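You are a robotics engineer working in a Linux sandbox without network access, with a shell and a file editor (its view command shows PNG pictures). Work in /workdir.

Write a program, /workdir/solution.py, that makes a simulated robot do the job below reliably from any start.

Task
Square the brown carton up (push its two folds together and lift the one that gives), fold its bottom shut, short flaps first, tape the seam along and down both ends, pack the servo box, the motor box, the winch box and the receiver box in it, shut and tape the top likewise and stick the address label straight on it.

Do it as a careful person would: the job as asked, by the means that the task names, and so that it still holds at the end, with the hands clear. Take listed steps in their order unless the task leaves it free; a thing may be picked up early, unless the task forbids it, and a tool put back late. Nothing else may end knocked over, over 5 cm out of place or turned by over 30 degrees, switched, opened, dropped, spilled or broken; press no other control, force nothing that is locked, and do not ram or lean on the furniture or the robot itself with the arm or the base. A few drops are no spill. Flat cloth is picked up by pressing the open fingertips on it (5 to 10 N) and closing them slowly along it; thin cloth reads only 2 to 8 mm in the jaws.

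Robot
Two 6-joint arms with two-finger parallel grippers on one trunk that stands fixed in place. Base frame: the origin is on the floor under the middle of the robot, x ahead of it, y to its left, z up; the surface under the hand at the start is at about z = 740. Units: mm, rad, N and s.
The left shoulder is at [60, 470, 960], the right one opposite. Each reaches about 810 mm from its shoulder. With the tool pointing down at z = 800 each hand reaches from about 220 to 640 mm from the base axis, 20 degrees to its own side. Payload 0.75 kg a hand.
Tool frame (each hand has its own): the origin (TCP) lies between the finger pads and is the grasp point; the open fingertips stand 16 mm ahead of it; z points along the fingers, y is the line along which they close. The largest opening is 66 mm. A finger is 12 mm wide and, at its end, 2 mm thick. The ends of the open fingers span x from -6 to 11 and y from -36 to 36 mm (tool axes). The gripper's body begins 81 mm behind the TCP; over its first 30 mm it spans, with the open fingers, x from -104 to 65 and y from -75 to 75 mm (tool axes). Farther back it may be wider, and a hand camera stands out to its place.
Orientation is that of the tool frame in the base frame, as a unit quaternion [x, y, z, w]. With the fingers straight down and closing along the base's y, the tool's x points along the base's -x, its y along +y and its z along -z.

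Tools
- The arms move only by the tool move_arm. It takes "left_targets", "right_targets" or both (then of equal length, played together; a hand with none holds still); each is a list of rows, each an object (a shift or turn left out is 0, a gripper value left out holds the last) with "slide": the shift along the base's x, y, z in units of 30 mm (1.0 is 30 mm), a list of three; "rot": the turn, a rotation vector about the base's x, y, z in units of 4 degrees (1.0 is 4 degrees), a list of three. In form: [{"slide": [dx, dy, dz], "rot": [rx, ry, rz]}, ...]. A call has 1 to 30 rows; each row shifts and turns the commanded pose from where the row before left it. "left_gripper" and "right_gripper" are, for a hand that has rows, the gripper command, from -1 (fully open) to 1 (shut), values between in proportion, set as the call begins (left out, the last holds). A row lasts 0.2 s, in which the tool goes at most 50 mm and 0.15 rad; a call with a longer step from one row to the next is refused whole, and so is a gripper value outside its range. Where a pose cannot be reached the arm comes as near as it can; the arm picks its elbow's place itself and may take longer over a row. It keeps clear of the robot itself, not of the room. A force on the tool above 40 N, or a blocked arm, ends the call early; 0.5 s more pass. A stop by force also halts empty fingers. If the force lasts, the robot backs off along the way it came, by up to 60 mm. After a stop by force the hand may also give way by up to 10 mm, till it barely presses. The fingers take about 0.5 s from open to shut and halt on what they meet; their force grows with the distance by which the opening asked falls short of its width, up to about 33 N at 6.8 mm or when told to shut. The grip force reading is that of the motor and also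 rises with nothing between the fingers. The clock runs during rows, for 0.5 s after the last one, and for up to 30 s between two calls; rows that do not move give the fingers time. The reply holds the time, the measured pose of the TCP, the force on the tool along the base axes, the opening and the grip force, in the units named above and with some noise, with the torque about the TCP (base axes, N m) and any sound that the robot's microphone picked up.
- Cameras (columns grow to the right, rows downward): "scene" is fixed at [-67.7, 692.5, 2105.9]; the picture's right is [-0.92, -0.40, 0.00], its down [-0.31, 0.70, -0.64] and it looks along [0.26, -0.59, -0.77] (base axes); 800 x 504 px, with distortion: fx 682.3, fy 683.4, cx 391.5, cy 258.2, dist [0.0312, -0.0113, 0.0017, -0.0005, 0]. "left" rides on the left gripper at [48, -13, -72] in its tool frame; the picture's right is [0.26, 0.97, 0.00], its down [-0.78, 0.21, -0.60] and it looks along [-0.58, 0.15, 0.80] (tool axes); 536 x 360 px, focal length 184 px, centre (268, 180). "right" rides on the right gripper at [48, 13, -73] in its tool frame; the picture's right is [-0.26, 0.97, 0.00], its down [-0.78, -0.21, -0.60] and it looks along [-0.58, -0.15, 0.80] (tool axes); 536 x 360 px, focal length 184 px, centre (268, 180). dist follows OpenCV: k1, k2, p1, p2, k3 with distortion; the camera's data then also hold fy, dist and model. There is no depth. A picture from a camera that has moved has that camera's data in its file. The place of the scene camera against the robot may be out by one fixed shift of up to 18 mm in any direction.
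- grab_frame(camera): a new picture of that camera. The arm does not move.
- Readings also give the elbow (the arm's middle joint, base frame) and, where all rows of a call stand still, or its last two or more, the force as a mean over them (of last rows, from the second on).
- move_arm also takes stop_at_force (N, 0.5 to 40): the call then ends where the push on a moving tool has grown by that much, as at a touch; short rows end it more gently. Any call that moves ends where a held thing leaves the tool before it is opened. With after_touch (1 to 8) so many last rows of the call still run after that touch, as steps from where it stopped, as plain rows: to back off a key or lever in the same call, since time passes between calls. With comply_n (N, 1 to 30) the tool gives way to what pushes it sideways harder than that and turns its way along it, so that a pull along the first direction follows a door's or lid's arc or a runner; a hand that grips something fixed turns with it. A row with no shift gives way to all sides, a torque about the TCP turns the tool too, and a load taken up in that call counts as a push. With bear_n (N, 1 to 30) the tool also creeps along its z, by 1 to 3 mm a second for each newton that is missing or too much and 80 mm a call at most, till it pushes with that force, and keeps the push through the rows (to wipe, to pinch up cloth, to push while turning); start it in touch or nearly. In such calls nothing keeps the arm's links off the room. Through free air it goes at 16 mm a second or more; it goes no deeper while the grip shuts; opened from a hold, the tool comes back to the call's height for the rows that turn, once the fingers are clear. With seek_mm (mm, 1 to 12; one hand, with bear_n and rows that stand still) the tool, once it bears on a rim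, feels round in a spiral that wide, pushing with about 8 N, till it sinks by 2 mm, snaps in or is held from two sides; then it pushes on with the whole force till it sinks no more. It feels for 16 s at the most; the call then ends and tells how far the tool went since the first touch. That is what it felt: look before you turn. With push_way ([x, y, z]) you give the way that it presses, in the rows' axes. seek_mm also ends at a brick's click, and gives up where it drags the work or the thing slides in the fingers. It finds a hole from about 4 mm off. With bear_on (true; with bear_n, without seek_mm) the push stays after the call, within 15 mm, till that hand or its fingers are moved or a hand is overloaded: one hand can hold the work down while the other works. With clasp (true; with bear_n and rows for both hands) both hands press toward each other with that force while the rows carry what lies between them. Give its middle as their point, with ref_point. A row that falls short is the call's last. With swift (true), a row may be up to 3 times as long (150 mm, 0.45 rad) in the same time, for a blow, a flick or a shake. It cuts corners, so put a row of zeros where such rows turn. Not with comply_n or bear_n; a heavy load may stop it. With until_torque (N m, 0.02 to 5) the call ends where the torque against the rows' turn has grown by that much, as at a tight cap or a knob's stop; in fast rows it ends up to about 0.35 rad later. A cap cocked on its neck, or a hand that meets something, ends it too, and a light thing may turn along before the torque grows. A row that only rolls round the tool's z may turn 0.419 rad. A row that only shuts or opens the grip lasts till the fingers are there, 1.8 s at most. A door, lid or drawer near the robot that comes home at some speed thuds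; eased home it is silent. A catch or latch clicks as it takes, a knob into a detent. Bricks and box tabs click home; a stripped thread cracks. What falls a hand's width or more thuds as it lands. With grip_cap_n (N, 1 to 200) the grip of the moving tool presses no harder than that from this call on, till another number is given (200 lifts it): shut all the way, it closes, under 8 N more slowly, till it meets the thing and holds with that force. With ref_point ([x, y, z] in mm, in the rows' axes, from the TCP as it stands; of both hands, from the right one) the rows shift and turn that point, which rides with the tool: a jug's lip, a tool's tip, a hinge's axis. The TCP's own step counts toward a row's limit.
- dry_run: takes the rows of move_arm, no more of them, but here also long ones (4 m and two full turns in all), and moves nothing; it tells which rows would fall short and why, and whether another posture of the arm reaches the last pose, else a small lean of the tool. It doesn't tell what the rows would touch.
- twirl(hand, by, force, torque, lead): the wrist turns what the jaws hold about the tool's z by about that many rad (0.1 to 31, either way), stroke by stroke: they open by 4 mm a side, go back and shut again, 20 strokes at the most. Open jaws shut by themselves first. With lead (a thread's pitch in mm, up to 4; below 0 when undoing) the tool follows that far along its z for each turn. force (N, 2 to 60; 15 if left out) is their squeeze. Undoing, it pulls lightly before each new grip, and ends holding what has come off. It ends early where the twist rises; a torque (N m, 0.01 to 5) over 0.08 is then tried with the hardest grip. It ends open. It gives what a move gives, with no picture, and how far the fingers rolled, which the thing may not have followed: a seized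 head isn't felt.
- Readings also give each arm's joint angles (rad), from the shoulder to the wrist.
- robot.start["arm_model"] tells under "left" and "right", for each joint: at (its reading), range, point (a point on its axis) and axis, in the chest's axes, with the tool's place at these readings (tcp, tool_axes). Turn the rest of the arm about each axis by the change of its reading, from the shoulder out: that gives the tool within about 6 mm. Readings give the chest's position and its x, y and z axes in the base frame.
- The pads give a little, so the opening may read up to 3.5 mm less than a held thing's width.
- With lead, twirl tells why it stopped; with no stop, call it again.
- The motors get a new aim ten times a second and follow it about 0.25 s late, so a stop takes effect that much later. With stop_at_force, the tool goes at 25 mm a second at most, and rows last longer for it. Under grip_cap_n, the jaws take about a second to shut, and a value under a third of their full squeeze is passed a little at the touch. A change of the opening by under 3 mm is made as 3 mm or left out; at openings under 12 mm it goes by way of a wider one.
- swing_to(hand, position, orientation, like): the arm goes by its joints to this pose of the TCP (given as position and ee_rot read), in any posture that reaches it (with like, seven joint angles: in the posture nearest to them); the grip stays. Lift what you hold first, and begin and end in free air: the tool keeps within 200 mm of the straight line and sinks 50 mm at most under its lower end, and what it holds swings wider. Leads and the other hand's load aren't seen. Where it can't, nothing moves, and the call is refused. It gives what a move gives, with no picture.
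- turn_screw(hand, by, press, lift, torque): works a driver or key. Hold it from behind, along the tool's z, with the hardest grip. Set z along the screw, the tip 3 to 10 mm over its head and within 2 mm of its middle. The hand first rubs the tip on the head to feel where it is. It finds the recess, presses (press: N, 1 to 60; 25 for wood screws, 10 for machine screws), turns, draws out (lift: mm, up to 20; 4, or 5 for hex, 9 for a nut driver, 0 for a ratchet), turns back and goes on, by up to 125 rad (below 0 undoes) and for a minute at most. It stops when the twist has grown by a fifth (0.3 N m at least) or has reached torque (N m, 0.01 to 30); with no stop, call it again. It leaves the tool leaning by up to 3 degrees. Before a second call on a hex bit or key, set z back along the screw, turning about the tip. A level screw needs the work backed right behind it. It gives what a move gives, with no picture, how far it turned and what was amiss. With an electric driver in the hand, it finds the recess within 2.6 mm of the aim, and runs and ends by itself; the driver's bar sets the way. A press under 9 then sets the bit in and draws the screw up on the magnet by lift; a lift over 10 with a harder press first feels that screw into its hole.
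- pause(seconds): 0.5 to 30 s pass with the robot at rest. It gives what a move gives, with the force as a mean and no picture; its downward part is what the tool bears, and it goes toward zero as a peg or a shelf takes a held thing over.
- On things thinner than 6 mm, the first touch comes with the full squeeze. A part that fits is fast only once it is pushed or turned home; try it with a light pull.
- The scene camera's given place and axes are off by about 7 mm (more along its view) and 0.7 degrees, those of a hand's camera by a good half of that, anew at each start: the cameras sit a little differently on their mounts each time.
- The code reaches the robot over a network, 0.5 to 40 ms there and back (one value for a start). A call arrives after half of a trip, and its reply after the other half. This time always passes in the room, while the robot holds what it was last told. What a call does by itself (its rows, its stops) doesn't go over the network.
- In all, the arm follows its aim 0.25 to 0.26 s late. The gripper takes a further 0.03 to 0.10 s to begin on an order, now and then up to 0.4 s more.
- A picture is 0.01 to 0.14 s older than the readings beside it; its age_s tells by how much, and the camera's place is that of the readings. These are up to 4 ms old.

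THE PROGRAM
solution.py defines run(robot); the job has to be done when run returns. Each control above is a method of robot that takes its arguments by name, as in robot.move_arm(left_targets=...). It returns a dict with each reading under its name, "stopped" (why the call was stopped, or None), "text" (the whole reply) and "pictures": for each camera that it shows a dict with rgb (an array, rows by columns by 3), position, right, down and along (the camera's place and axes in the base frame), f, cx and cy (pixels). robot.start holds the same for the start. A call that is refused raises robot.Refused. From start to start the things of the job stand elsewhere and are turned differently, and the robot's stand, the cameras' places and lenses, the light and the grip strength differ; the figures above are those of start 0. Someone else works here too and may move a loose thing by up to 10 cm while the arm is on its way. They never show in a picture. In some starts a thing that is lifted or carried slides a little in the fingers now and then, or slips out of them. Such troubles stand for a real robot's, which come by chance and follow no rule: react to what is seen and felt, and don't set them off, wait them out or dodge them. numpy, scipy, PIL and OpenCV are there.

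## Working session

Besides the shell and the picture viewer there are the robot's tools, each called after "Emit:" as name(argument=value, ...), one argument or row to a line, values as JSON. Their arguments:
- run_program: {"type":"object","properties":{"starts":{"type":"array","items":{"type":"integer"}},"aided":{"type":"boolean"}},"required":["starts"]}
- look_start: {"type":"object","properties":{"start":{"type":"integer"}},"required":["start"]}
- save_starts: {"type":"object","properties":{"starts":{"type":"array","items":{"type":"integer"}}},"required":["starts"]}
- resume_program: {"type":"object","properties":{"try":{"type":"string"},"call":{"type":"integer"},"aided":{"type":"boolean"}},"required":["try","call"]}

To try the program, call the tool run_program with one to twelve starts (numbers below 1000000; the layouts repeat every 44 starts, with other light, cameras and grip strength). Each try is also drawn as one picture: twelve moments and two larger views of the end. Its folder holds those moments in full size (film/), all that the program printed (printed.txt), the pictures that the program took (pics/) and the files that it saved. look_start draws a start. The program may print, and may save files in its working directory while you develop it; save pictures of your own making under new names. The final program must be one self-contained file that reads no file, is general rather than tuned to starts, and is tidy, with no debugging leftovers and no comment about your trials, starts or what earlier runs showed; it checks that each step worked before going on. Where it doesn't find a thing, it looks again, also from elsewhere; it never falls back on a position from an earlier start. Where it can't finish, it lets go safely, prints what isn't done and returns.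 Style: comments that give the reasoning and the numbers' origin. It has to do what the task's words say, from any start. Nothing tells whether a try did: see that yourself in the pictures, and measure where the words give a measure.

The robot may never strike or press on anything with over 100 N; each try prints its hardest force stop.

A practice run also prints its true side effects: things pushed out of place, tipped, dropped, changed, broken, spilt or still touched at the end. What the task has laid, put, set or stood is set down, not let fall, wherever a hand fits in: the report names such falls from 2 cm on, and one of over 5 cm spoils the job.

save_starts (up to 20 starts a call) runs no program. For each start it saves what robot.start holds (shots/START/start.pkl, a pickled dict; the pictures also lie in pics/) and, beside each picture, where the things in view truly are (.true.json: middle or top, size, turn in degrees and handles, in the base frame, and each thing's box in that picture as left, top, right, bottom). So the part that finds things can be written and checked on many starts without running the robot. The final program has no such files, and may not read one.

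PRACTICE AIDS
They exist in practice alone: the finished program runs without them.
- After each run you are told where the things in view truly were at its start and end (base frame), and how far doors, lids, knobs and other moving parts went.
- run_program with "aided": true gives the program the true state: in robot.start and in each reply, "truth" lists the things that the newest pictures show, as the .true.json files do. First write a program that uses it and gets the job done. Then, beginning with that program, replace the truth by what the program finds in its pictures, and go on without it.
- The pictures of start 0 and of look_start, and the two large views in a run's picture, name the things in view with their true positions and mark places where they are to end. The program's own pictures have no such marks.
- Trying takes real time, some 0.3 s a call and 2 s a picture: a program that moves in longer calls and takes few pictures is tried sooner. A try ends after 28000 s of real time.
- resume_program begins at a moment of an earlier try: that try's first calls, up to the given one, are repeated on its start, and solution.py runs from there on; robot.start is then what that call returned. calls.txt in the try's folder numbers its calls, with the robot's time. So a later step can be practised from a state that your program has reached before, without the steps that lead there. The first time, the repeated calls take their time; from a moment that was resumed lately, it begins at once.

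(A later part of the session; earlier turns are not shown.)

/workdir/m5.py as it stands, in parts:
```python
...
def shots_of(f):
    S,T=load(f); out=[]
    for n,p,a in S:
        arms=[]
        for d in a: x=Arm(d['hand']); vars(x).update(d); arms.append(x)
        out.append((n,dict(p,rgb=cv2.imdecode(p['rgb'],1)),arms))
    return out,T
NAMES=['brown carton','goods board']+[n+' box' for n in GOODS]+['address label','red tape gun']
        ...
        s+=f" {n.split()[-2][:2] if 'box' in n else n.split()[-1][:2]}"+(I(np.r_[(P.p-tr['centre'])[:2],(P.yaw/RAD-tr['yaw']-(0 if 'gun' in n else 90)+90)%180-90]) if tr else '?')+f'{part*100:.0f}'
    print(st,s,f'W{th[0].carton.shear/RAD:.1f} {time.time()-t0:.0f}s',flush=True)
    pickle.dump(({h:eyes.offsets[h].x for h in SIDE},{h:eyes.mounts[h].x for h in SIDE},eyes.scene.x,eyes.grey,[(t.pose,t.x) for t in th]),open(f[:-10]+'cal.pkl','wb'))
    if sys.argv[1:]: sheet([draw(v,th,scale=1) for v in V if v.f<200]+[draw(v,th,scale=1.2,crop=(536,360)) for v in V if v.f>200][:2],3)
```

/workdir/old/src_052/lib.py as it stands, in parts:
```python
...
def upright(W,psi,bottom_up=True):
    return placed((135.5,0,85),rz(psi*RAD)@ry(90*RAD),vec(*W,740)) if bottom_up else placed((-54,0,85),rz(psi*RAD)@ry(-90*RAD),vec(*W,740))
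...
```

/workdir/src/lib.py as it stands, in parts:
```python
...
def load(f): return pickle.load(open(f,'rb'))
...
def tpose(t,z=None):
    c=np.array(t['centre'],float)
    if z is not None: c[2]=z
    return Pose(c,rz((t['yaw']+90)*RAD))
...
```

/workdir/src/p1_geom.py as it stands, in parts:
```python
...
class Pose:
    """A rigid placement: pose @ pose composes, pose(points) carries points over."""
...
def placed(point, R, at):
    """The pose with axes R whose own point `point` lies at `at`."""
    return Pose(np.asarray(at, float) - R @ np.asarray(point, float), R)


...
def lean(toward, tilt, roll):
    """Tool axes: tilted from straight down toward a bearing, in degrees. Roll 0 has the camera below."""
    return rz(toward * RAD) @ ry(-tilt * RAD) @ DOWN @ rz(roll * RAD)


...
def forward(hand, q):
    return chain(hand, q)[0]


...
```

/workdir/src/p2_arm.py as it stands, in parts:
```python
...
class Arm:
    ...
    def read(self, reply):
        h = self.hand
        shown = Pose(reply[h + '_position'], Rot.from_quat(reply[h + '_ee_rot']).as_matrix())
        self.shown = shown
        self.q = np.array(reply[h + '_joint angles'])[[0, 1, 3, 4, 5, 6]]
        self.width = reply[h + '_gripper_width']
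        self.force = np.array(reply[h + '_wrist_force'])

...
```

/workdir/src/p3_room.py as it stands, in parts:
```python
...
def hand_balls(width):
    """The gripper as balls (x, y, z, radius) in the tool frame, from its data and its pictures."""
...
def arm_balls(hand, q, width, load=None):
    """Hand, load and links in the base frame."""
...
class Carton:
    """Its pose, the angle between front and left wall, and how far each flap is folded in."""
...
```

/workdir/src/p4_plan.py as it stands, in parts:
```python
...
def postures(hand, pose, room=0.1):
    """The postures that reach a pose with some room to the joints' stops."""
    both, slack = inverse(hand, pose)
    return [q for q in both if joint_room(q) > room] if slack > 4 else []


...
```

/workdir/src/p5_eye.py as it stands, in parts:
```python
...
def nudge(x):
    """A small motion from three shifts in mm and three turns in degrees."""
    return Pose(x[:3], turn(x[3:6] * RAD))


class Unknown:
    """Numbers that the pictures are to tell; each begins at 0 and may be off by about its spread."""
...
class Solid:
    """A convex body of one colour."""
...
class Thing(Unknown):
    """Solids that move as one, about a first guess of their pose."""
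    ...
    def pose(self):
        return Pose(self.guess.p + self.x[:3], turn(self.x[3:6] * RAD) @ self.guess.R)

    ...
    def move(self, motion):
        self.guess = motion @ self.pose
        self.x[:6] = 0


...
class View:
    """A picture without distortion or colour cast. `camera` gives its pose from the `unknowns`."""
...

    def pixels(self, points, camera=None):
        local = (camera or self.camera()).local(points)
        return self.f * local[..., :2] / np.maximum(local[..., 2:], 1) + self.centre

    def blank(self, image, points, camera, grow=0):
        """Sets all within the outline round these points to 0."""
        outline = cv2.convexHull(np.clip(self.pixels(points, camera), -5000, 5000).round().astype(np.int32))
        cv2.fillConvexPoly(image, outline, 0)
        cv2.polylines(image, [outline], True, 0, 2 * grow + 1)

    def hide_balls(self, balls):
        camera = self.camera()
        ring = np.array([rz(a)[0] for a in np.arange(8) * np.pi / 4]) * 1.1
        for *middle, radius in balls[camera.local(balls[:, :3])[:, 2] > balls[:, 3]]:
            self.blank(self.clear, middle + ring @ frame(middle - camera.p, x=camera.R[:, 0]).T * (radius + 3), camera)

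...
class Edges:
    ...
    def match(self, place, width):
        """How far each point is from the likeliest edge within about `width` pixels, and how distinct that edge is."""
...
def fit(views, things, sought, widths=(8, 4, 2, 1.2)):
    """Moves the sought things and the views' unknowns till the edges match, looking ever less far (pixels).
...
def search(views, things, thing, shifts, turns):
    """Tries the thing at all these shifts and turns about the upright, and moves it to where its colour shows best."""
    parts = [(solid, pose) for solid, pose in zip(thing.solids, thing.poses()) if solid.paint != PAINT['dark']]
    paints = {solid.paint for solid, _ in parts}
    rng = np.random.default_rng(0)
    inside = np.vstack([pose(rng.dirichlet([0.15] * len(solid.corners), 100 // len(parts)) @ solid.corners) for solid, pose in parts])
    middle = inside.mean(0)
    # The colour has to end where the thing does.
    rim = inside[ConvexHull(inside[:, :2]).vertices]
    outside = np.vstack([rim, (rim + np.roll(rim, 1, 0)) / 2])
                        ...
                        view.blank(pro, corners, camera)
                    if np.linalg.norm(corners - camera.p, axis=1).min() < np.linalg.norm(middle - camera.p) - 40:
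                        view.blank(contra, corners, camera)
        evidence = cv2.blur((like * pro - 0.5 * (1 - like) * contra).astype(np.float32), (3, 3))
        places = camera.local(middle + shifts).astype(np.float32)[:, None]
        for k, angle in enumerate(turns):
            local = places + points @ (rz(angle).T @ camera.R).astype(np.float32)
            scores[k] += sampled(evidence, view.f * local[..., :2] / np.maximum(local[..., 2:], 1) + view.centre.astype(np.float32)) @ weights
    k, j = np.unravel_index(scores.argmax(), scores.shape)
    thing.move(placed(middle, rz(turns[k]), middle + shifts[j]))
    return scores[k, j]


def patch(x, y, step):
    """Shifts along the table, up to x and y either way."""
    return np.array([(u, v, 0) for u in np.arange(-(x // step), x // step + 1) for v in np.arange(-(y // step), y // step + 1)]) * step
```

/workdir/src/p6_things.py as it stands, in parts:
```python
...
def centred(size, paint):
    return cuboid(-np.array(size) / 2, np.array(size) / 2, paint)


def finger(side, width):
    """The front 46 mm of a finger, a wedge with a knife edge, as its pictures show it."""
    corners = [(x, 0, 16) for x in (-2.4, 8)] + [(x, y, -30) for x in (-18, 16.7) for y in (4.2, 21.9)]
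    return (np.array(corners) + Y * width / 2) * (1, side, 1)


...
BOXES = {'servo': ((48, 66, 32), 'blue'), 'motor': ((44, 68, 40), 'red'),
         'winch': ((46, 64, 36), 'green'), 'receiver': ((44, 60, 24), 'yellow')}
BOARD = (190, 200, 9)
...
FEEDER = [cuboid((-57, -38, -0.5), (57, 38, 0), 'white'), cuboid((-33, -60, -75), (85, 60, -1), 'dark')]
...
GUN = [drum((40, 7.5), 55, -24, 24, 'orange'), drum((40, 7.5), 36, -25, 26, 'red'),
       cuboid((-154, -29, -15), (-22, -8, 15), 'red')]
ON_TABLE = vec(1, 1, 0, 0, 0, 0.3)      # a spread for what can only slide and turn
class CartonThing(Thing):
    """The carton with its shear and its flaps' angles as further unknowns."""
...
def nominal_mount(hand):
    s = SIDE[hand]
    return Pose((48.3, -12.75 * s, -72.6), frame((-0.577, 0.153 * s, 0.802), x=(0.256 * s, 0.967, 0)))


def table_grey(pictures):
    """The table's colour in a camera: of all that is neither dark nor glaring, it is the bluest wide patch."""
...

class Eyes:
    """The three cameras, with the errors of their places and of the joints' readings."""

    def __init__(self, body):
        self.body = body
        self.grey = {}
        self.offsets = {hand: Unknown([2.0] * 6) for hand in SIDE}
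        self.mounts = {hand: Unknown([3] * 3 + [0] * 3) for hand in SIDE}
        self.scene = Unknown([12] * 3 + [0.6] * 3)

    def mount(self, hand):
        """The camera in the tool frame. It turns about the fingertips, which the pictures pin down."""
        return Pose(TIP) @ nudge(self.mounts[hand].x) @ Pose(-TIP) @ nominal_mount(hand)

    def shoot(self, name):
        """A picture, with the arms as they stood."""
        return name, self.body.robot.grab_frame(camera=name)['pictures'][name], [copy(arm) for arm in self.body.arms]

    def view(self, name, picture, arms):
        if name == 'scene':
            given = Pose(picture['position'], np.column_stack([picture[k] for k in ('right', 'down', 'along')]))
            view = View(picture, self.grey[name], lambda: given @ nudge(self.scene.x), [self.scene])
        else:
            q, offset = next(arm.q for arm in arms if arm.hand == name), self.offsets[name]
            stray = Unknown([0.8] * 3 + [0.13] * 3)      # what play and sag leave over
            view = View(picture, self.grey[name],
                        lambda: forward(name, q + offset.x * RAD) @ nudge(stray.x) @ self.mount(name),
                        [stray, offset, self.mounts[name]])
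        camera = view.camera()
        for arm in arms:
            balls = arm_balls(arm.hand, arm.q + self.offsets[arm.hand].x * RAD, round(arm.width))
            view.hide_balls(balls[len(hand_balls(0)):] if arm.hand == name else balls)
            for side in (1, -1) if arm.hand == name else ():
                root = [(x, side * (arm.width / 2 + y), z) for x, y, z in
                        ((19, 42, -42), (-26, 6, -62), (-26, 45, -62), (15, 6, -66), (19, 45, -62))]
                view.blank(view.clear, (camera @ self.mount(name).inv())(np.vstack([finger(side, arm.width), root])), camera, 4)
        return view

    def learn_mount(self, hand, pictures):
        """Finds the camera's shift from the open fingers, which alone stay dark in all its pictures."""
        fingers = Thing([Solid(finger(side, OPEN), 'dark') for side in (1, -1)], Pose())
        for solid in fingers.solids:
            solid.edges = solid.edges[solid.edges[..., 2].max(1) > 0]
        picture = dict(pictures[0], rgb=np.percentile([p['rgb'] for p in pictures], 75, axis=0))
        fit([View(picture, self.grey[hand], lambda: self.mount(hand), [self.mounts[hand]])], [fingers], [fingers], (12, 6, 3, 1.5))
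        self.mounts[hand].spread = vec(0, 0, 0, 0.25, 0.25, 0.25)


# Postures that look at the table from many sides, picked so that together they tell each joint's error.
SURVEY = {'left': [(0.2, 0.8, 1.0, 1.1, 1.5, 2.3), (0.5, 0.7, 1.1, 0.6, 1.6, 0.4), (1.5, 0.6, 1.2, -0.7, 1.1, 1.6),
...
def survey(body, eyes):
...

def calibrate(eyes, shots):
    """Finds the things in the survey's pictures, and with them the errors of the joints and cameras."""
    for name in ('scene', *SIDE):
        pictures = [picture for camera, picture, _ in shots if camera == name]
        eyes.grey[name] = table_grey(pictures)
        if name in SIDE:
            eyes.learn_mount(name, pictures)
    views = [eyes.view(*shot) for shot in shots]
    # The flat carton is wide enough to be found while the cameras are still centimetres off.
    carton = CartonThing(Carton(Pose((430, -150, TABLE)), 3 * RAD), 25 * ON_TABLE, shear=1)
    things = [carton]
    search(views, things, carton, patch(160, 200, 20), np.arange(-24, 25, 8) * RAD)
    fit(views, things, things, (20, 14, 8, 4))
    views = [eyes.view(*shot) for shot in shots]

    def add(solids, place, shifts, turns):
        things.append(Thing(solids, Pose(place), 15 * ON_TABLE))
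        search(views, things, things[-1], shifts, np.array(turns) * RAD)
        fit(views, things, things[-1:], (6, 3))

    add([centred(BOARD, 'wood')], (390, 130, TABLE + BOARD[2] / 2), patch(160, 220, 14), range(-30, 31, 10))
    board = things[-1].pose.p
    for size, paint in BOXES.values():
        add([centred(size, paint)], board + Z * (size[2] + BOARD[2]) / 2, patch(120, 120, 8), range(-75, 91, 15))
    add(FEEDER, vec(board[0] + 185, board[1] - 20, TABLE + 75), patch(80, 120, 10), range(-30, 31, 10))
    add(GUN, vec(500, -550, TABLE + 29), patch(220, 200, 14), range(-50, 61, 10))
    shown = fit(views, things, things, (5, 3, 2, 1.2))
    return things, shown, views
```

```bash
cd /workdir && df -h . | tail -1; du -sh runs; ls runs/089_start0/pics | head -4; python - <<'E'
import re
s=open('src/p5_eye.py').read()
s=s.replace('''    """Tries the thing at all these shifts and turns about the upright, and moves it to where its colour shows best."""''',
'''    """Tries the thing at all these shifts and turns about the upright. Gives the motion that puts it where its
    colour shows best, for each turn, the best first."""''')
s=s.replace('''    k, j = np.unravel_index(scores.argmax(), scores.shape)
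    thing.move(placed(middle, rz(turns[k]), middle + shifts[j]))
    return scores[k, j]
''','''    return [placed(middle, rz(turns[k]), middle + shifts[scores[k].argmax()]) for k in np.argsort(-scores.max(1))]


def settle(views, things, thing, motions, widths=(8, 4, 2), enough=0.8):
    """Fits the thing after each of these motions in turn till one matches well, and keeps the best match."""
    unknowns = [thing] + [u for view in views for u in view.unknowns]

    def state():
        return thing.guess, [u.x.copy() for u in unknowns]

    def restore(guess, values):
        thing.guess = guess
        for u, x in zip(unknowns, values):
            u.x[:] = x

    first, best = state(), None
    for motion in motions:
        restore(*first)
        thing.move(motion)
        shown, part = fit(views, things, [thing], widths)[0]
        score = part * shown / (shown + 10)
        if not best or score > best[0]:
            best = score, state()
        if score > enough:
            break
    restore(*best[1])
    return best[0]
''')
open('src/p5_eye.py','w').write(s)
s=open('src/p6_things.py').read()
a=s.index('class Eyes:'); b=s.index('# Postures that look at the table')
s=s[:a]+'''class Eyes:
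    """The three cameras, with the errors of their places, of their lenses and of the joints' readings."""

    def __init__(self, body):
        self.body = body
        self.grey = {}
        self.offsets = {hand: Unknown([2.0] * 6) for hand in SIDE}
        # Shift and turn of each camera, and per cent of its focal length.
        self.errors = {name: Unknown([3] * 3 + [0.3] * 3 + [1.5]) for name in SIDE}
        self.errors['scene'] = Unknown([12] * 3 + [0.6] * 3 + [1])

    def error(self, name):
        x = self.errors[name].x
        return nudge(x) @ Pose(R=np.diag([1 + x[6] / 100] * 2 + [1]))

    def shoot(self, name):
        """A picture, with the arms as they stood."""
        return name, self.body.robot.grab_frame(camera=name)['pictures'][name], [copy(arm) for arm in self.body.arms]

    def view(self, name, picture, arms):
        if name == 'scene':
            given = Pose(picture['position'], np.column_stack([picture[k] for k in ('right', 'down', 'along')]))
            view = View(picture, self.grey[name], lambda: given @ self.error(name), [self.errors[name]])
        else:
            q, offset, mount = next(arm.q for arm in arms if arm.hand == name), self.offsets[name], nominal_mount(name)
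            stray = Unknown([0.8] * 3 + [0.13] * 3)      # what play and sag leave over
            view = View(picture, self.grey[name],
                        lambda: forward(name, q + offset.x * RAD) @ nudge(stray.x) @ mount @ self.error(name),
                        [stray, offset, self.errors[name]])
        for arm in arms:
            q = arm.q + self.offsets[arm.hand].x * RAD
            balls = arm_balls(arm.hand, q, round(arm.width))
            view.hide_balls(balls[len(hand_balls(0)):] if arm.hand == name else balls)
            for side in (1, -1) if arm.hand == name else ():
                root = [(x, side * (arm.width / 2 + y), z) for x, y, z in
                        ((19, 42, -42), (-26, 6, -62), (-26, 45, -62), (15, 6, -66), (19, 45, -62))]
                view.blank(view.clear, forward(name, q)(np.vstack([finger(side, arm.width), root])), view.camera(), 4)
        return view

    def own_fingers(self, hand, pictures):
        """A view and a thing that tie a camera to its open fingers, which alone stay dark in all its pictures.

        They are put high up, out of the way of all else.
        """
        aloft = Pose((0, 5000 * SIDE[hand], 5000))
        fingers = Thing([Solid(finger(side, OPEN), 'dark') for side in (1, -1)], aloft)
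        for solid in fingers.solids:
            solid.edges = solid.edges[solid.edges[..., 2].max(1) > 0]
        picture = dict(pictures[0], rgb=np.percentile([p['rgb'] for p in pictures], 75, axis=0))
        return View(picture, self.grey[hand], lambda: aloft @ nominal_mount(hand) @ self.error(hand), [self.errors[hand]]), fingers


'''+s[b:]
a=s.index('def calibrate')
s=s[:a]+'''def calibrate(eyes, shots):
    """Finds the things in the survey's pictures, and with them the errors of the joints and cameras."""
    pictures = {name: [picture for camera, picture, _ in shots if camera == name] for name in eyes.errors}
    eyes.grey = {name: table_grey(pictures[name]) for name in pictures}
    near, fingers = map(list, zip(*[eyes.own_fingers(hand, pictures[hand]) for hand in SIDE]))
    fit(near, fingers, fingers, (12, 6, 3, 1.5))
    views = [eyes.view(*shot) for shot in shots]
    # The flat carton is wide enough to be found while the cameras are still centimetres off.
    carton = CartonThing(Carton(Pose((430, -150, TABLE)), 3 * RAD), 25 * ON_TABLE, shear=1)
    things = [carton]
    carton.move(search(views, things, carton, patch(160, 200, 20), np.arange(-24, 25, 8) * RAD)[0])
    fit(views + near, things + fingers, things + fingers, (20, 14, 8, 4))
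    views = [eyes.view(*shot) for shot in shots]
    fixed = [view.frozen() for view in views]

    def add(solids, place, shifts, turns):
        thing = Thing(solids, Pose(place), 15 * ON_TABLE)
        things.append(thing)
        settle(fixed, things, thing, search(fixed, things, thing, shifts, np.array(turns) * RAD)[:5], (6, 3), 0.7)

    add([centred(BOARD, 'wood')], (390, 130, TABLE + BOARD[2] / 2), patch(160, 220, 14), range(-30, 31, 10))
    board = things[-1].pose.p
    for size, paint in BOXES.values():
        add([centred(size, paint)], board + Z * (size[2] + BOARD[2]) / 2, patch(120, 120, 8), range(-75, 91, 15))
    add(FEEDER, vec(board[0] + 185, board[1] - 20, TABLE + 75), patch(80, 120, 10), range(-30, 31, 10))
    add(GUN, vec(500, -550, TABLE + 29), patch(220, 200, 14), range(-50, 61, 10))
    shown = fit(views + near, things + fingers, things + fingers, (5, 3, 2, 1.2))
    return things, shown, views
'''
open('src/p6_things.py','w').write(s)
s=open('src/p5_eye.py').read()
s=s.replace('''    def pixels(self, points, camera=None):''','''    def frozen(self):
        """The same view with the camera taken as known."""
        view, camera = copy(self), self.camera()
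        view.camera, view.unknowns = lambda: camera, []
        return view

    def pixels(self, points, camera=None):''')
open('src/p5_eye.py','w').write(s)
s=open('m5.py').read()
s=s.replace("{h:eyes.mounts[h].x for h in SIDE},eyes.scene.x,eyes.grey","{h:e.x for h,e in eyes.errors.items()},eyes.grey")
s=s.replace("f'W{th[0].carton.shear/RAD:.1f}","[round(e.x[6],1) for e in eyes.errors.values()].__repr__().replace('np.float64',''),f'W{th[0].carton.shear/RAD:.1f}")
open('m5.py','w').write(s)
E
python m5.py
```

```text
/dev/vda        252G  2.7G   79G   4% /
1.3G	runs
000_left.json
000_left.png
000_right.json
000_right.png
0  ca[1,3,0]99 bo[0,3,0]100 se[-1,2,0]83 mo[0,2,1]80 wi[-1,3,0]76 re[0,4,0]75 la[-1,4,0]85 gu[-1,5,2]100 [(-0.3), (0.1), (-0.5)] W3.2 9s
10  ca[6,7,1]97 bo[3,7,0]94 se[3,5,0]74 mo[3,5,0]82 wi[3,7,-4]84 re[3,6,-3]68 la[2,7,0]75 gu[5,6,1]95 [(-0.2), (-0.9), (-0.3)] W3.2 9s
11  ca[-3,-2,0]99 bo[-2,-3,-1]66 se[-2,-3,-1]85 mo[-2,-2,0]90 wi[-3,-3,-1]38 re[-2,-3,-1]71 la[-3,-4,0]47 gu[-9,-1,1]97 [(0.4), (0.1), (-0.0)] W2.8 9s
18  ca[2,11,1]93 bo[-1,12,1]76 se[-2,11,1]82 mo[2,10,7]52 wi[-2,12,1]63 re[11,12,0]64 la[-1,14,1]52 gu[5,12,2]96 [(0.2), (-0.8), (0.1)] W3.1 10s
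19  ca[-6,-1,0]98 bo[-2,-2,-1]98 se[-2,-2,-3]91 mo[-3,-2,-1]95 wi[-1,-3,-1]90 re[-3,-3,-4]78 la[-3,-5,0]72 gu[-5,-17,25]72 [(-0.2), (-0.8), (-0.7)] W3.3 10s
2  ca[-6,1,0]99 bo[-4,0,0]82 se[-5,-1,-1]69 mo[-5,0,-3]82 wi[-11,-1,21]45 re[-5,0,-1]68 la[-6,-1,0]60 gu[8,8,35]18 [(-0.3), (-0.1), (-1.0)] W3.0 10s
3  ca[0,1,0]99 bo[-1,-1,0]99 se[-1,-1,2]76 mo[7,-1,-34]34 wi[2,-1,-11]66 re[10,9,-81]62 la[-1,-1,-1]49 gu[11,16,5]21 [(-0.5), (0.0), (-0.4)] W3.2 10s
4  ca[-6,3,0]99 bo[-11,1,1]96 se[-23,1,35]43 mo[-10,2,16]49 wi[-10,-1,4]78 re[-10,3,-3]69 la[-12,4,1]51 gu[-7,7,1]93 [(0.3), (-0.5), (-0.3)] W2.8 9s
6  ca[10,-2,0]98 bo[9,-3,0]67 se[89,-86,-26]2 mo[8,-3,-4]55 wi[-95,-94,-10]16 re[22,29,-71]15 la[8,-2,0]41 gu[6,0,1]92 [(0.2), (0.4), (-0.1)] W3.0 9s
7  ca[2,2,-1]75 bo[4,-23,-1]50 se[5,3,-1]57 mo[4,3,-3]62 wi[5,4,2]60 re[4,2,1]62 la[5,2,-1]59 gu[-4,5,0]89 [(0.3), (2.3), (0.2)] W2.4 9s
8  ca[-3,3,1]99 bo[-6,2,1]79 se[-6,-1,-6]85 mo[-6,2,1]75 wi[-8,1,-1]57 re[-7,2,-1]63 la[-7,3,1]52 gu[-6,5,0]95 [(0.1), (-0.6), (-0.2)] W3.0 10s
9  ca[3,4,0]97 bo[1,3,1]95 se[0,0,4]87 mo[2,2,1]62 wi[-2,0,-8]75 re[10,2,0]65 la[-1,3,1]65 gu[54,7,12]21 [(0.1), (-0.2), (0.0)] W2.9 9s
```

```bash
cd /workdir && sed -i 's/    fixed = \[view.frozen() for view in views\]/    fixed = views/' src/p6_things.py && python m5.py
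```

```text
0  ca[1,3,0]99 bo[1,3,0]100 se[0,2,-4]77 mo[0,2,0]80 wi[-1,3,0]76 re[0,3,0]75 la[0,3,0]85 gu[-1,5,2]100 [(-0.1), (0.1), (-0.4)] W3.2 8s
10  ca[7,5,0]97 bo[6,5,0]98 se[7,5,-4]73 mo[6,4,0]74 wi[7,4,-6]83 re[20,1,-8]47 la[6,4,0]75 gu[4,4,0]95 [(-0.2), (-1.0), (-0.2)] W3.1 8s
11  ca[-3,-2,0]99 bo[-2,-3,0]67 se[-2,-3,-1]84 mo[-2,-2,0]89 wi[-3,-3,3]40 re[-2,-3,-1]68 la[-3,-4,-1]49 gu[-9,-1,1]97 [(0.5), (0.1), (0.0)] W2.8 13s
18  ca[4,11,1]93 bo[1,10,1]82 se[-1,10,1]83 mo[1,9,3]63 wi[0,11,3]62 re[12,10,-5]65 la[1,13,1]51 gu[7,11,2]96 [(0.1), (-0.4), (-0.1)] W3.3 15s
19  ca[-6,-1,0]98 bo[-2,-2,-1]91 se[-2,-2,-1]85 mo[23,-6,1]36 wi[-2,-3,-4]88 re[16,-8,-10]42 la[-3,-5,0]69 gu[-8,-14,18]74 [(-0.2), (-0.8), (-0.7)] W3.3 10s
2  ca[-7,2,0]99 bo[-7,1,0]82 se[-8,0,1]71 mo[-8,1,1]82 wi[-8,0,-1]68 re[3,2,-1]58 la[-9,1,1]60 gu[-6,22,4]19 [(-0.2), (-0.2), (-0.9)] W2.9 15s
3  ca[0,1,0]99 bo[-2,-1,0]99 se[-4,30,8]45 mo[-1,0,-1]77 wi[-2,-1,2]79 re[-1,0,-2]78 la[-2,0,0]47 gu[-4,1,0]96 [(-0.6), (0.0), (-0.6)] W3.4 16s
4  ca[-4,1,0]99 bo[-7,0,1]96 se[-14,5,19]59 mo[-7,0,2]79 wi[-5,-2,4]73 re[9,-1,-8]40 la[-8,1,0]50 gu[-7,5,1]92 [(0.4), (-0.5), (-0.2)] W2.8 16s
6  ca[9,-2,0]98 bo[8,-2,0]80 se[7,-3,0]88 mo[8,-3,0]70 wi[10,-4,-19]27 re[33,-5,-8]44 la[7,-2,0]43 gu[6,1,1]92 [(0.2), (0.3), (0.1)] W3.1 16s
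7  ca[3,-4,-1]99 bo[5,-5,-1]87 se[6,-5,-6]75 mo[5,-4,0]73 wi[5,-5,0]67 re[4,-5,0]73 la[4,-6,-1]72 gu[-3,-4,-1]95 [(0.1), (0.3), (0.0)] W3.4 10s
8  ca[0,-1,0]99 bo[0,-2,0]76 se[0,-3,-7]84 mo[0,-1,-4]72 wi[-1,-2,-1]50 re[14,1,9]48 la[-1,-2,0]49 gu[1,2,-1]49 [(0.1), (-0.7), (-0.8)] W3.0 14s
9  ca[7,0,0]97 bo[8,-1,0]74 se[7,-3,-7]81 mo[16,-4,-14]39 wi[13,-5,-13]44 re[16,-2,0]63 la[6,-3,1]58 gu[27,16,-9]28 [(-0.0), (-0.1), (0.0)] W2.8 13s
```

```bash
cd /workdir && python m5.py 11
```

```text
11  ca[-3,-2,0]99 bo[-2,-3,0]67 se[-2,-3,-1]84 mo[-2,-2,0]89 wi[-3,-3,3]40 re[-2,-3,-1]68 la[-3,-4,-1]49 gu[-9,-1,1]97 [(0.5), (0.1), (0.0)] W2.8 15s
```

View /workdir/v/a.png

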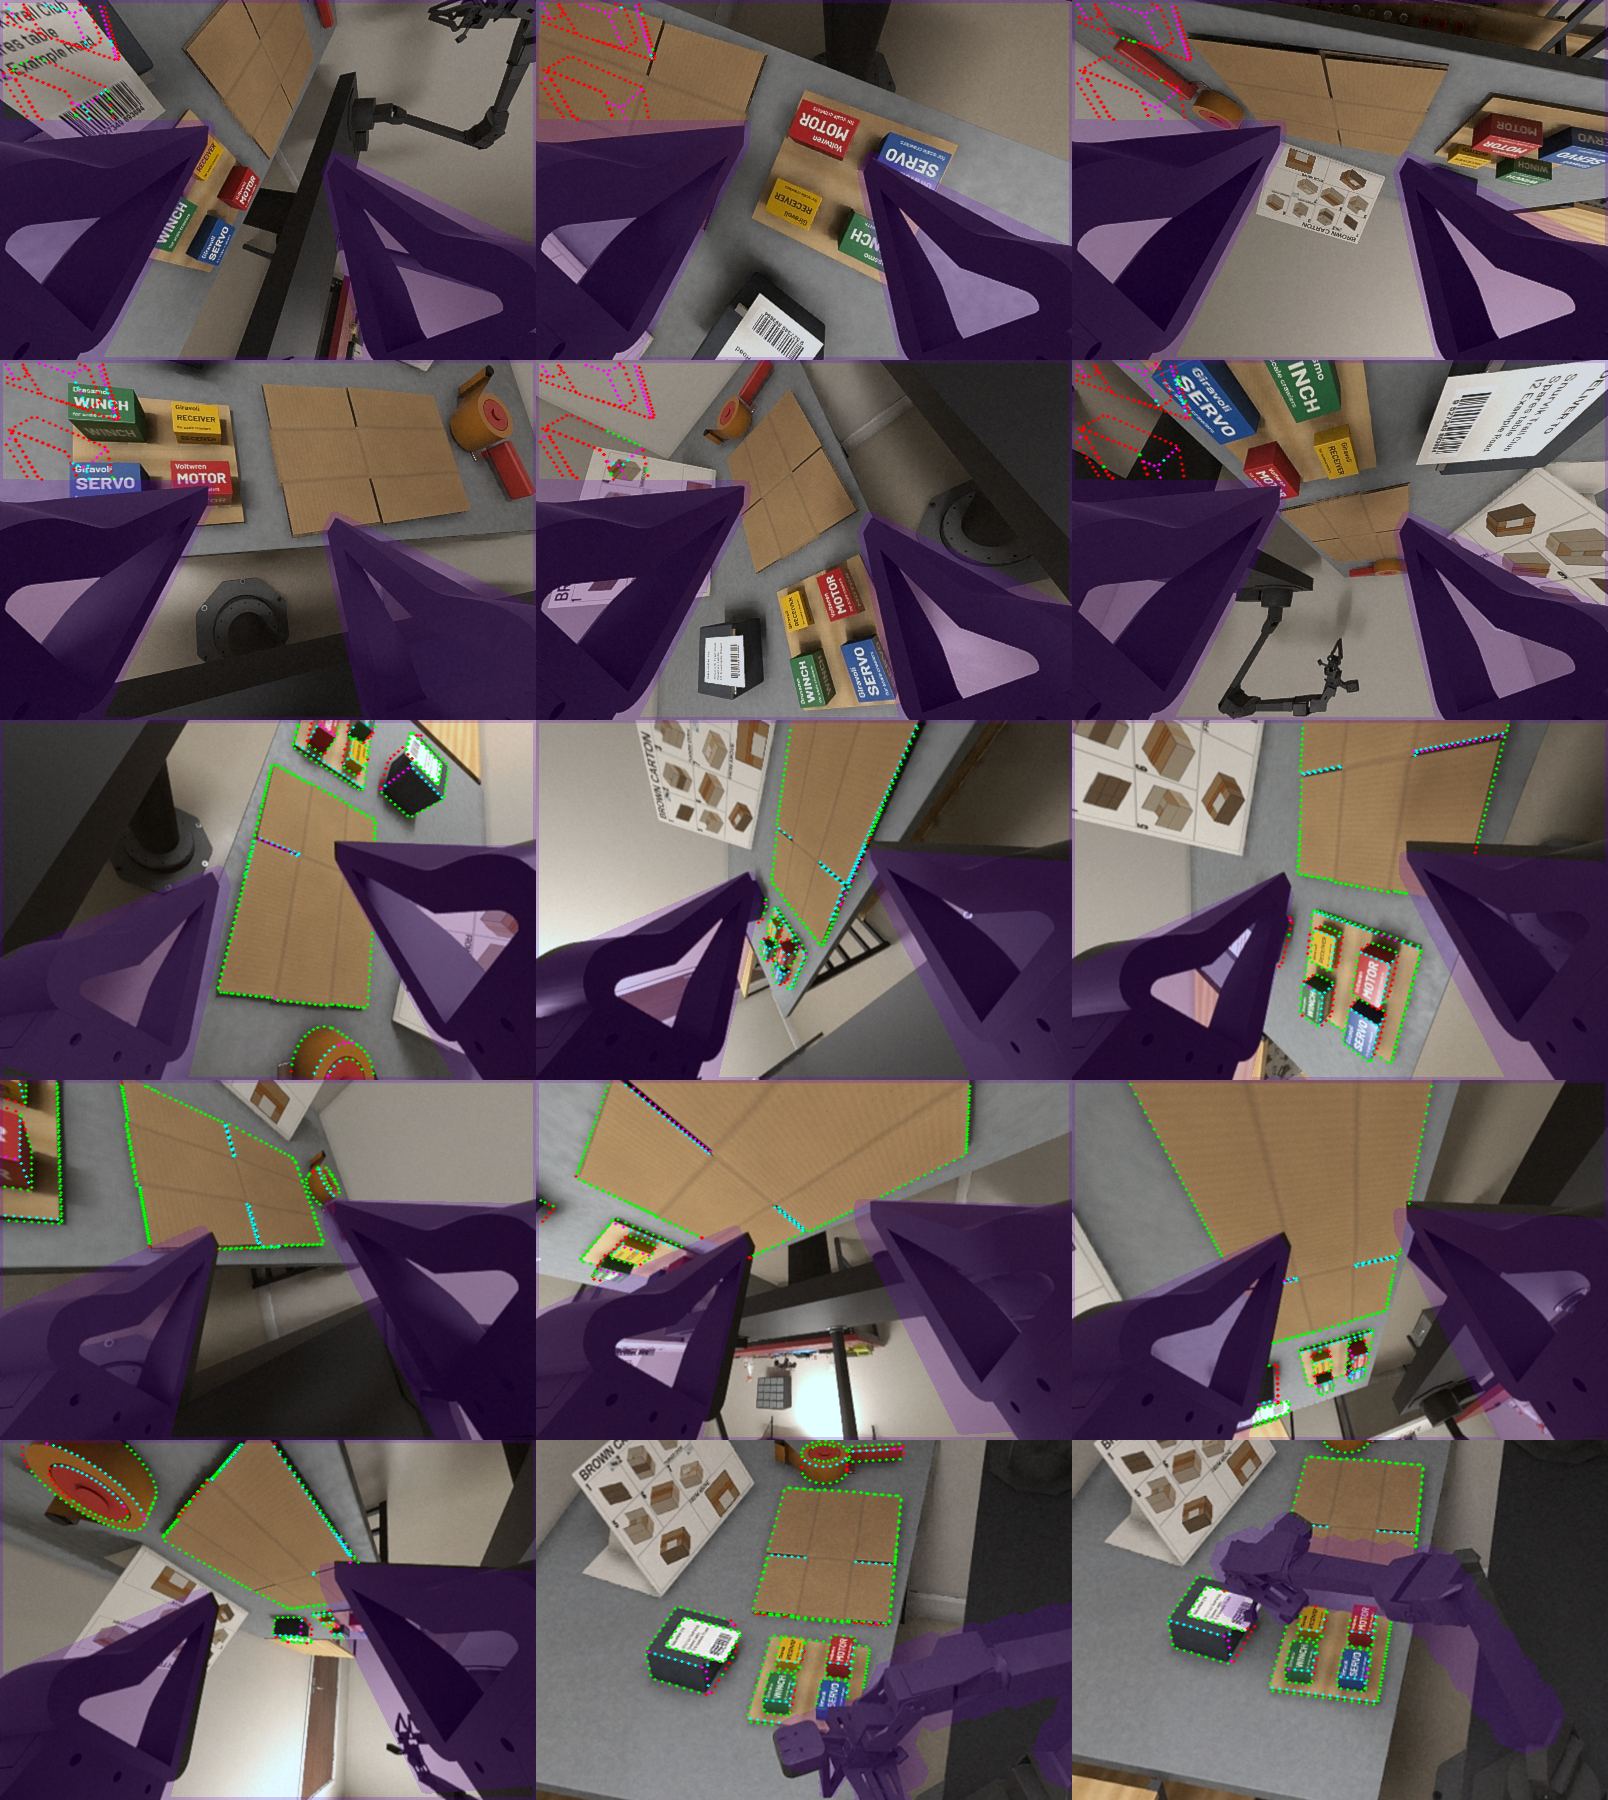

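```bash
cd /workdir && python - <<'E'
s=open('src/p6_things.py').read()
s=s.replace('''            q = arm.q + self.offsets[arm.hand].x * RAD
            balls = arm_balls(arm.hand, q, round(arm.width))''','''            joints = arm.q + self.offsets[arm.hand].x * RAD
            balls = arm_balls(arm.hand, joints, round(arm.width))''').replace("forward(name, q)(np.vstack","forward(name, joints)(np.vstack")
s=s.replace("    fixed = views\n","    fixed = [view.frozen() for view in views]\n")
open('src/p6_things.py','w').write(s)
E
python m5.py
```

```text
0  ca[3,1,0]99 bo[1,1,0]97 se[0,0,0]90 mo[0,0,1]86 wi[0,1,0]80 re[0,1,0]78 la[0,1,0]86 gu[1,3,2]94 [(-1.2), (0.3), (-0.2)] W2.8 8s
10  ca[10,1,0]99 bo[9,2,0]93 se[9,1,2]88 mo[9,0,0]86 wi[9,1,0]91 re[9,1,0]73 la[8,0,0]86 gu[7,1,1]89 [(-0.3), (-0.8), (-0.1)] W3.1 8s
11  ca[-4,-2,0]99 bo[-2,0,-1]97 se[-2,0,-1]90 mo[-2,0,-1]90 wi[-2,-1,-2]83 re[-2,-1,-1]85 la[-2,-2,-1]85 gu[-9,-1,1]95 [(0.3), (0.1), (-0.0)] W3.0 8s
18  ca[5,8,1]95 bo[2,8,1]96 se[0,7,1]90 mo[2,6,0]75 wi[1,8,2]90 re[2,8,1]72 la[2,10,1]85 gu[9,9,2]94 [(-1.3), (-0.2), (0.0)] W3.1 9s
19  ca[-5,-4,0]99 bo[0,-4,-1]98 se[0,-4,-1]93 mo[-1,-5,-2]92 wi[0,-5,-1]91 re[-2,-6,-3]80 la[-1,-7,-1]84 gu[-11,-7,3]83 [(-0.8), (-0.6), (-0.6)] W3.3 8s
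2  ca[-6,0,-1]99 bo[-4,0,0]99 se[-4,-1,0]83 mo[-5,0,-1]88 wi[-4,-1,1]83 re[-4,-1,-1]75 la[-5,-2,0]86 gu[-11,0,1]93 [(0.1), (-0.5), (-1.2)] W3.1 10s
3  ca[2,-1,-1]99 bo[2,-1,0]99 se[2,-1,1]95 mo[2,0,0]84 wi[2,-1,-3]88 re[2,-1,-3]83 la[2,-2,-1]86 gu[-4,-1,0]94 [(-0.6), (0.1), (-0.7)] W3.2 9s
4  ca[1,-4,-1]99 bo[2,-3,0]98 se[2,-3,1]97 mo[1,-3,1]84 wi[2,-4,-3]86 re[1,-4,0]77 la[1,-5,0]84 gu[-5,-2,0]93 [(-0.5), (-0.4), (-0.1)] W2.8 8s
6  ca[5,5,0]98 bo[2,5,0]100 se[1,6,-1]93 mo[2,4,0]84 wi[2,6,1]96 re[2,6,-1]72 la[2,7,0]84 gu[4,9,1]92 [(0.1), (0.1), (-0.1)] W3.2 9s
7  ca[-2,2,0]97 bo[-4,2,0]94 se[-5,2,0]85 mo[-4,2,0]83 wi[-4,3,0]83 re[-4,2,-1]78 la[-4,4,0]84 gu[-2,4,1]96 [(0.5), (0.2), (0.0)] W3.1 8s
8  ca[0,-1,0]99 bo[0,-2,0]97 se[0,-2,1]91 mo[0,-2,1]77 wi[0,-2,-2]85 re[0,-2,-1]70 la[0,-3,0]82 gu[-7,-1,0]94 [(-0.4), (-0.6), (-0.6)] W3.0 10s
9  ca[3,4,0]97 bo[1,4,1]97 se[0,3,0]93 mo[1,3,2]87 wi[1,4,2]88 re[1,4,0]76 la[1,5,0]86 gu[31,14,3]35 [(0.1), (-0.0), (-0.3)] W3.3 11s
```

```bash
cd /workdir && cat > m7.py <<'E'
import sys,glob; sys.path.insert(0,'src'); from lib import *
from m5 import shots_of,NAMES
rng=np.random.default_rng(0); Q={}
for h in SIDE:
    Q[h]=[]
    while len(Q[h])<150:
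        P=Pose((rng.uniform(300,560),rng.uniform(-200,250) if h=='left' else rng.uniform(-550,50),rng.uniform(750,950)),lean(rng.uniform(-180,180),rng.uniform(0,70),rng.uniform(0,360)))
        Q[h]+=[q for q in postures(h,P) if q[4]>0 or rng.random()<.3]
def setup(f):
    shots,T=shots_of(f); eyes=Eyes(None); off,er,eyes.grey,TT=load(f[:-10]+'cal.pkl')
    for h in SIDE: eyes.offsets[h].x[:]=off[h]
    for h in er: eyes.errors[h].x[:]=er[h]
    V=[eyes.view(*s) for s in shots]
    near,fing=map(list,zip(*[eyes.own_fingers(h,[p for n,p,_ in shots if n==h]) for h in SIDE]))
    t=T['red tape gun']; z=lambda n,z:Pose(vec(*T[n]['centre'][:2],z),tpose(T[n]).R); sp=vec(.4,.4,0,0,0,.3)
    th=[CartonThing(Carton(z('brown carton',740),3*RAD),sp,1),Thing([centred(BOARD,'wood')],z('goods board',744.5),sp)]+[Thing([centred(*BOXES[n])],tpose(T[n+' box']),sp) for n in GOODS]+[Thing(FEEDER,tpose(T['address label']),sp),Thing(GUN,Pose(t['centre'],rz(t['yaw']*RAD)),ON_TABLE*15)]
    return shots,eyes,V,near,fing,th
if __name__=='__main__':
  OF={}
  for f in sorted(glob.glob('runs/089_*/survey.pkl')):
    st=int(f.split('start')[1].split('/')[0])
    if sys.argv[1:] and str(st) not in sys.argv[1:]: continue
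    shots,eyes,V,near,fing,th=setup(f); found={h:eyes.offsets[h].x.copy() for h in SIDE}; C1=load(f[:-10]+'cal.pkl')[3][0][0]
    fit(V+near,th+fing,th+fing,(8,4,2,1.2,1.2)); true={h:eyes.offsets[h].x.copy() for h in SIDE}; C0=th[0].pose; OF[st]=true
    G=C1@C0.inv(); s=f'{st}'
    for h in SIDE:
        E=np.array([forward(h,q+found[h]*RAD)(TIP)-G(forward(h,q+true[h]*RAD)(TIP)) for q in Q[h]])
        S=np.array([v.unknowns[0].x for v,x in zip(V,shots) if x[0]==h])
        s+=f' {h[0]} rms {np.sqrt((E**2).mean(0))} max {np.linalg.norm(E,axis=1).max():.1f} cam {eyes.errors[h].x[[0,1,2,6]]} stray {np.sqrt((S[:,:3]**2).mean()):.2f}'
    print(s)
  if not sys.argv[1:]: pickle.dump(OF,open('offs.pkl','wb'))
E
python m7.py
```

```text
0 l rms [40.5 10.2  0.3] max 53.3 cam [-1.4  0.3 -5.2 -1.3] stray 0.35 r rms [13.5  8.3  0.3] max 37.4 cam [6.7 0.6 4.  0.2] stray 0.41
10 l rms [45.  13.4  1.8] max 63.7 cam [ 5.3  0.9 -3.5 -1. ] stray 0.58 r rms [15.1  7.1  2.6] max 39.4 cam [ 0.7  4.6 -5.5 -1.4] stray 0.80
11 l rms [28.9  7.6  0.3] max 41.3 cam [-1.2 -0.5  2.1  0.5] stray 0.33 r rms [15.8  7.6  1.1] max 30.4 cam [-2.6  1.8  0.9  0.5] stray 0.50
18 l rms [1.3 1.6 0.9] max 3.1 cam [ 2.3 -3.1  0.9 -0.6] stray 0.63 r rms [4.3 2.5 5. ] max 10.4 cam [-2.1  2.1 -7.9 -1.6] stray 0.61
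19 l rms [6.7 1.3 0.5] max 9.2 cam [ 1.6  2.3 -2.4 -1.1] stray 0.45 r rms [3.7 2.4 1.4] max 9.6 cam [ 2.4 -1.9  5.4  0.3] stray 0.51
2 l rms [13.9  2.8  0.6] max 18.7 cam [ 0.4  1.4 -2.4  0.6] stray 0.32 r rms [4.6 2.6 1.4] max 12.7 cam [-0.1 -0.2  2.9  0.4] stray 0.60
3 l rms [35.6 14.5  0.3] max 54.7 cam [ 1.5  0.6 -5.7 -0.8] stray 0.50 r rms [28.5 11.1  0.1] max 53.1 cam [ 0.7 -2.7  1.9  0.1] stray 0.25
4 l rms [4.6 1.4 1.1] max 7.4 cam [-0.6  0.3 -0.4 -1. ] stray 0.61 r rms [3.8 1.5 0.8] max 7.0 cam [-2.2 -1.9 -5.1 -0.2] stray 0.57
6 l rms [20.9  5.   1.1] max 30.3 cam [ 0.9 -0.5  1.5  0.6] stray 0.36 r rms [17.7  5.8  2.8] max 31.8 cam [-3.8 -4.6 -7.4  0.1] stray 0.61
7 l rms [17.8  3.5  0.9] max 24.4 cam [2.5 2.  7.2 0.9] stray 0.58 r rms [9.7 4.  0.1] max 17.7 cam [ 0.6 -2.5  5.5  0.3] stray 0.40
8 l rms [33.9  6.1  0.5] max 45.0 cam [ 1.4 -2.4 -1.3 -0.6] stray 0.31 r rms [14.8  6.7  0.3] max 27.6 cam [ 0.7 -6.3  0.1 -0.7] stray 0.44
9 l rms [0.4 0.9 0.5] max 1.7 cam [-1.4 -3.5  3.1  0.4] stray 0.27 r rms [2.  1.9 2. ] max 4.8 cam [-1.4  1.7 -0.6 -0.6] stray 0.66
```

```bash
cd /workdir && sed -i 's/C1=load(f\[:-10\]+.cal.pkl.)\[3\]\[0\]\[0\]/C1=load(f[:-10]+"cal.pkl")[3][0][0]; C1=C1@Pose(-Carton(Pose(),3*RAD).middle)/; s/C0=th\[0\].pose;/C0=th[0].carton.pose;/' m7.py && python m7.py
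```

```text
0 l rms [1.2 0.5 0.3] max 2.0 cam [-1.4  0.3 -5.2 -1.3] stray 0.35 r rms [1.9 0.9 0.3] max 3.5 cam [6.7 0.6 4.  0.2] stray 0.41
10 l rms [2.2 2.6 1.8] max 5.4 cam [ 5.3  0.9 -3.5 -1. ] stray 0.58 r rms [5.1 3.5 2.6] max 10.3 cam [ 0.7  4.6 -5.5 -1.4] stray 0.80
11 l rms [0.4 0.5 0.3] max 1.0 cam [-1.2 -0.5  2.1  0.5] stray 0.33 r rms [2.4 1.3 1.1] max 4.6 cam [-2.6  1.8  0.9  0.5] stray 0.50
18 l rms [1.3 1.6 0.9] max 3.1 cam [ 2.3 -3.1  0.9 -0.6] stray 0.63 r rms [4.3 2.5 5. ] max 10.4 cam [-2.1  2.1 -7.9 -1.6] stray 0.61
19 l rms [1.1 0.7 0.5] max 2.0 cam [ 1.6  2.3 -2.4 -1.1] stray 0.45 r rms [3.2 1.9 1.4] max 5.9 cam [ 2.4 -1.9  5.4  0.3] stray 0.51
2 l rms [0.7 1.4 0.6] max 2.2 cam [ 0.4  1.4 -2.4  0.6] stray 0.32 r rms [3.2 1.6 1.4] max 6.1 cam [-0.1 -0.2  2.9  0.4] stray 0.60
3 l rms [1.3 0.8 0.3] max 2.2 cam [ 1.5  0.6 -5.7 -0.8] stray 0.50 r rms [0.  0.1 0.1] max 0.1 cam [ 0.7 -2.7  1.9  0.1] stray 0.25
4 l rms [1.5 2.  1.1] max 3.6 cam [-0.6  0.3 -0.4 -1. ] stray 0.61 r rms [0.8 1.1 0.8] max 2.6 cam [-2.2 -1.9 -5.1 -0.2] stray 0.57
6 l rms [0.4 0.8 1.1] max 2.1 cam [ 0.9 -0.5  1.5  0.6] stray 0.36 r rms [3.5 2.6 2.8] max 7.0 cam [-3.8 -4.6 -7.4  0.1] stray 0.61
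7 l rms [2.1 1.6 0.9] max 3.8 cam [2.5 2.  7.2 0.9] stray 0.58 r rms [0.5 0.2 0.1] max 0.9 cam [ 0.6 -2.5  5.5  0.3] stray 0.40
8 l rms [0.6 0.6 0.5] max 1.5 cam [ 1.4 -2.4 -1.3 -0.6] stray 0.31 r rms [0.4 0.4 0.3] max 1.2 cam [ 0.7 -6.3  0.1 -0.7] stray 0.44
9 l rms [0.4 0.9 0.5] max 1.7 cam [-1.4 -3.5  3.1  0.4] stray 0.27 r rms [2.  1.9 2. ] max 4.8 cam [-1.4  1.7 -0.6 -0.6] stray 0.66
```

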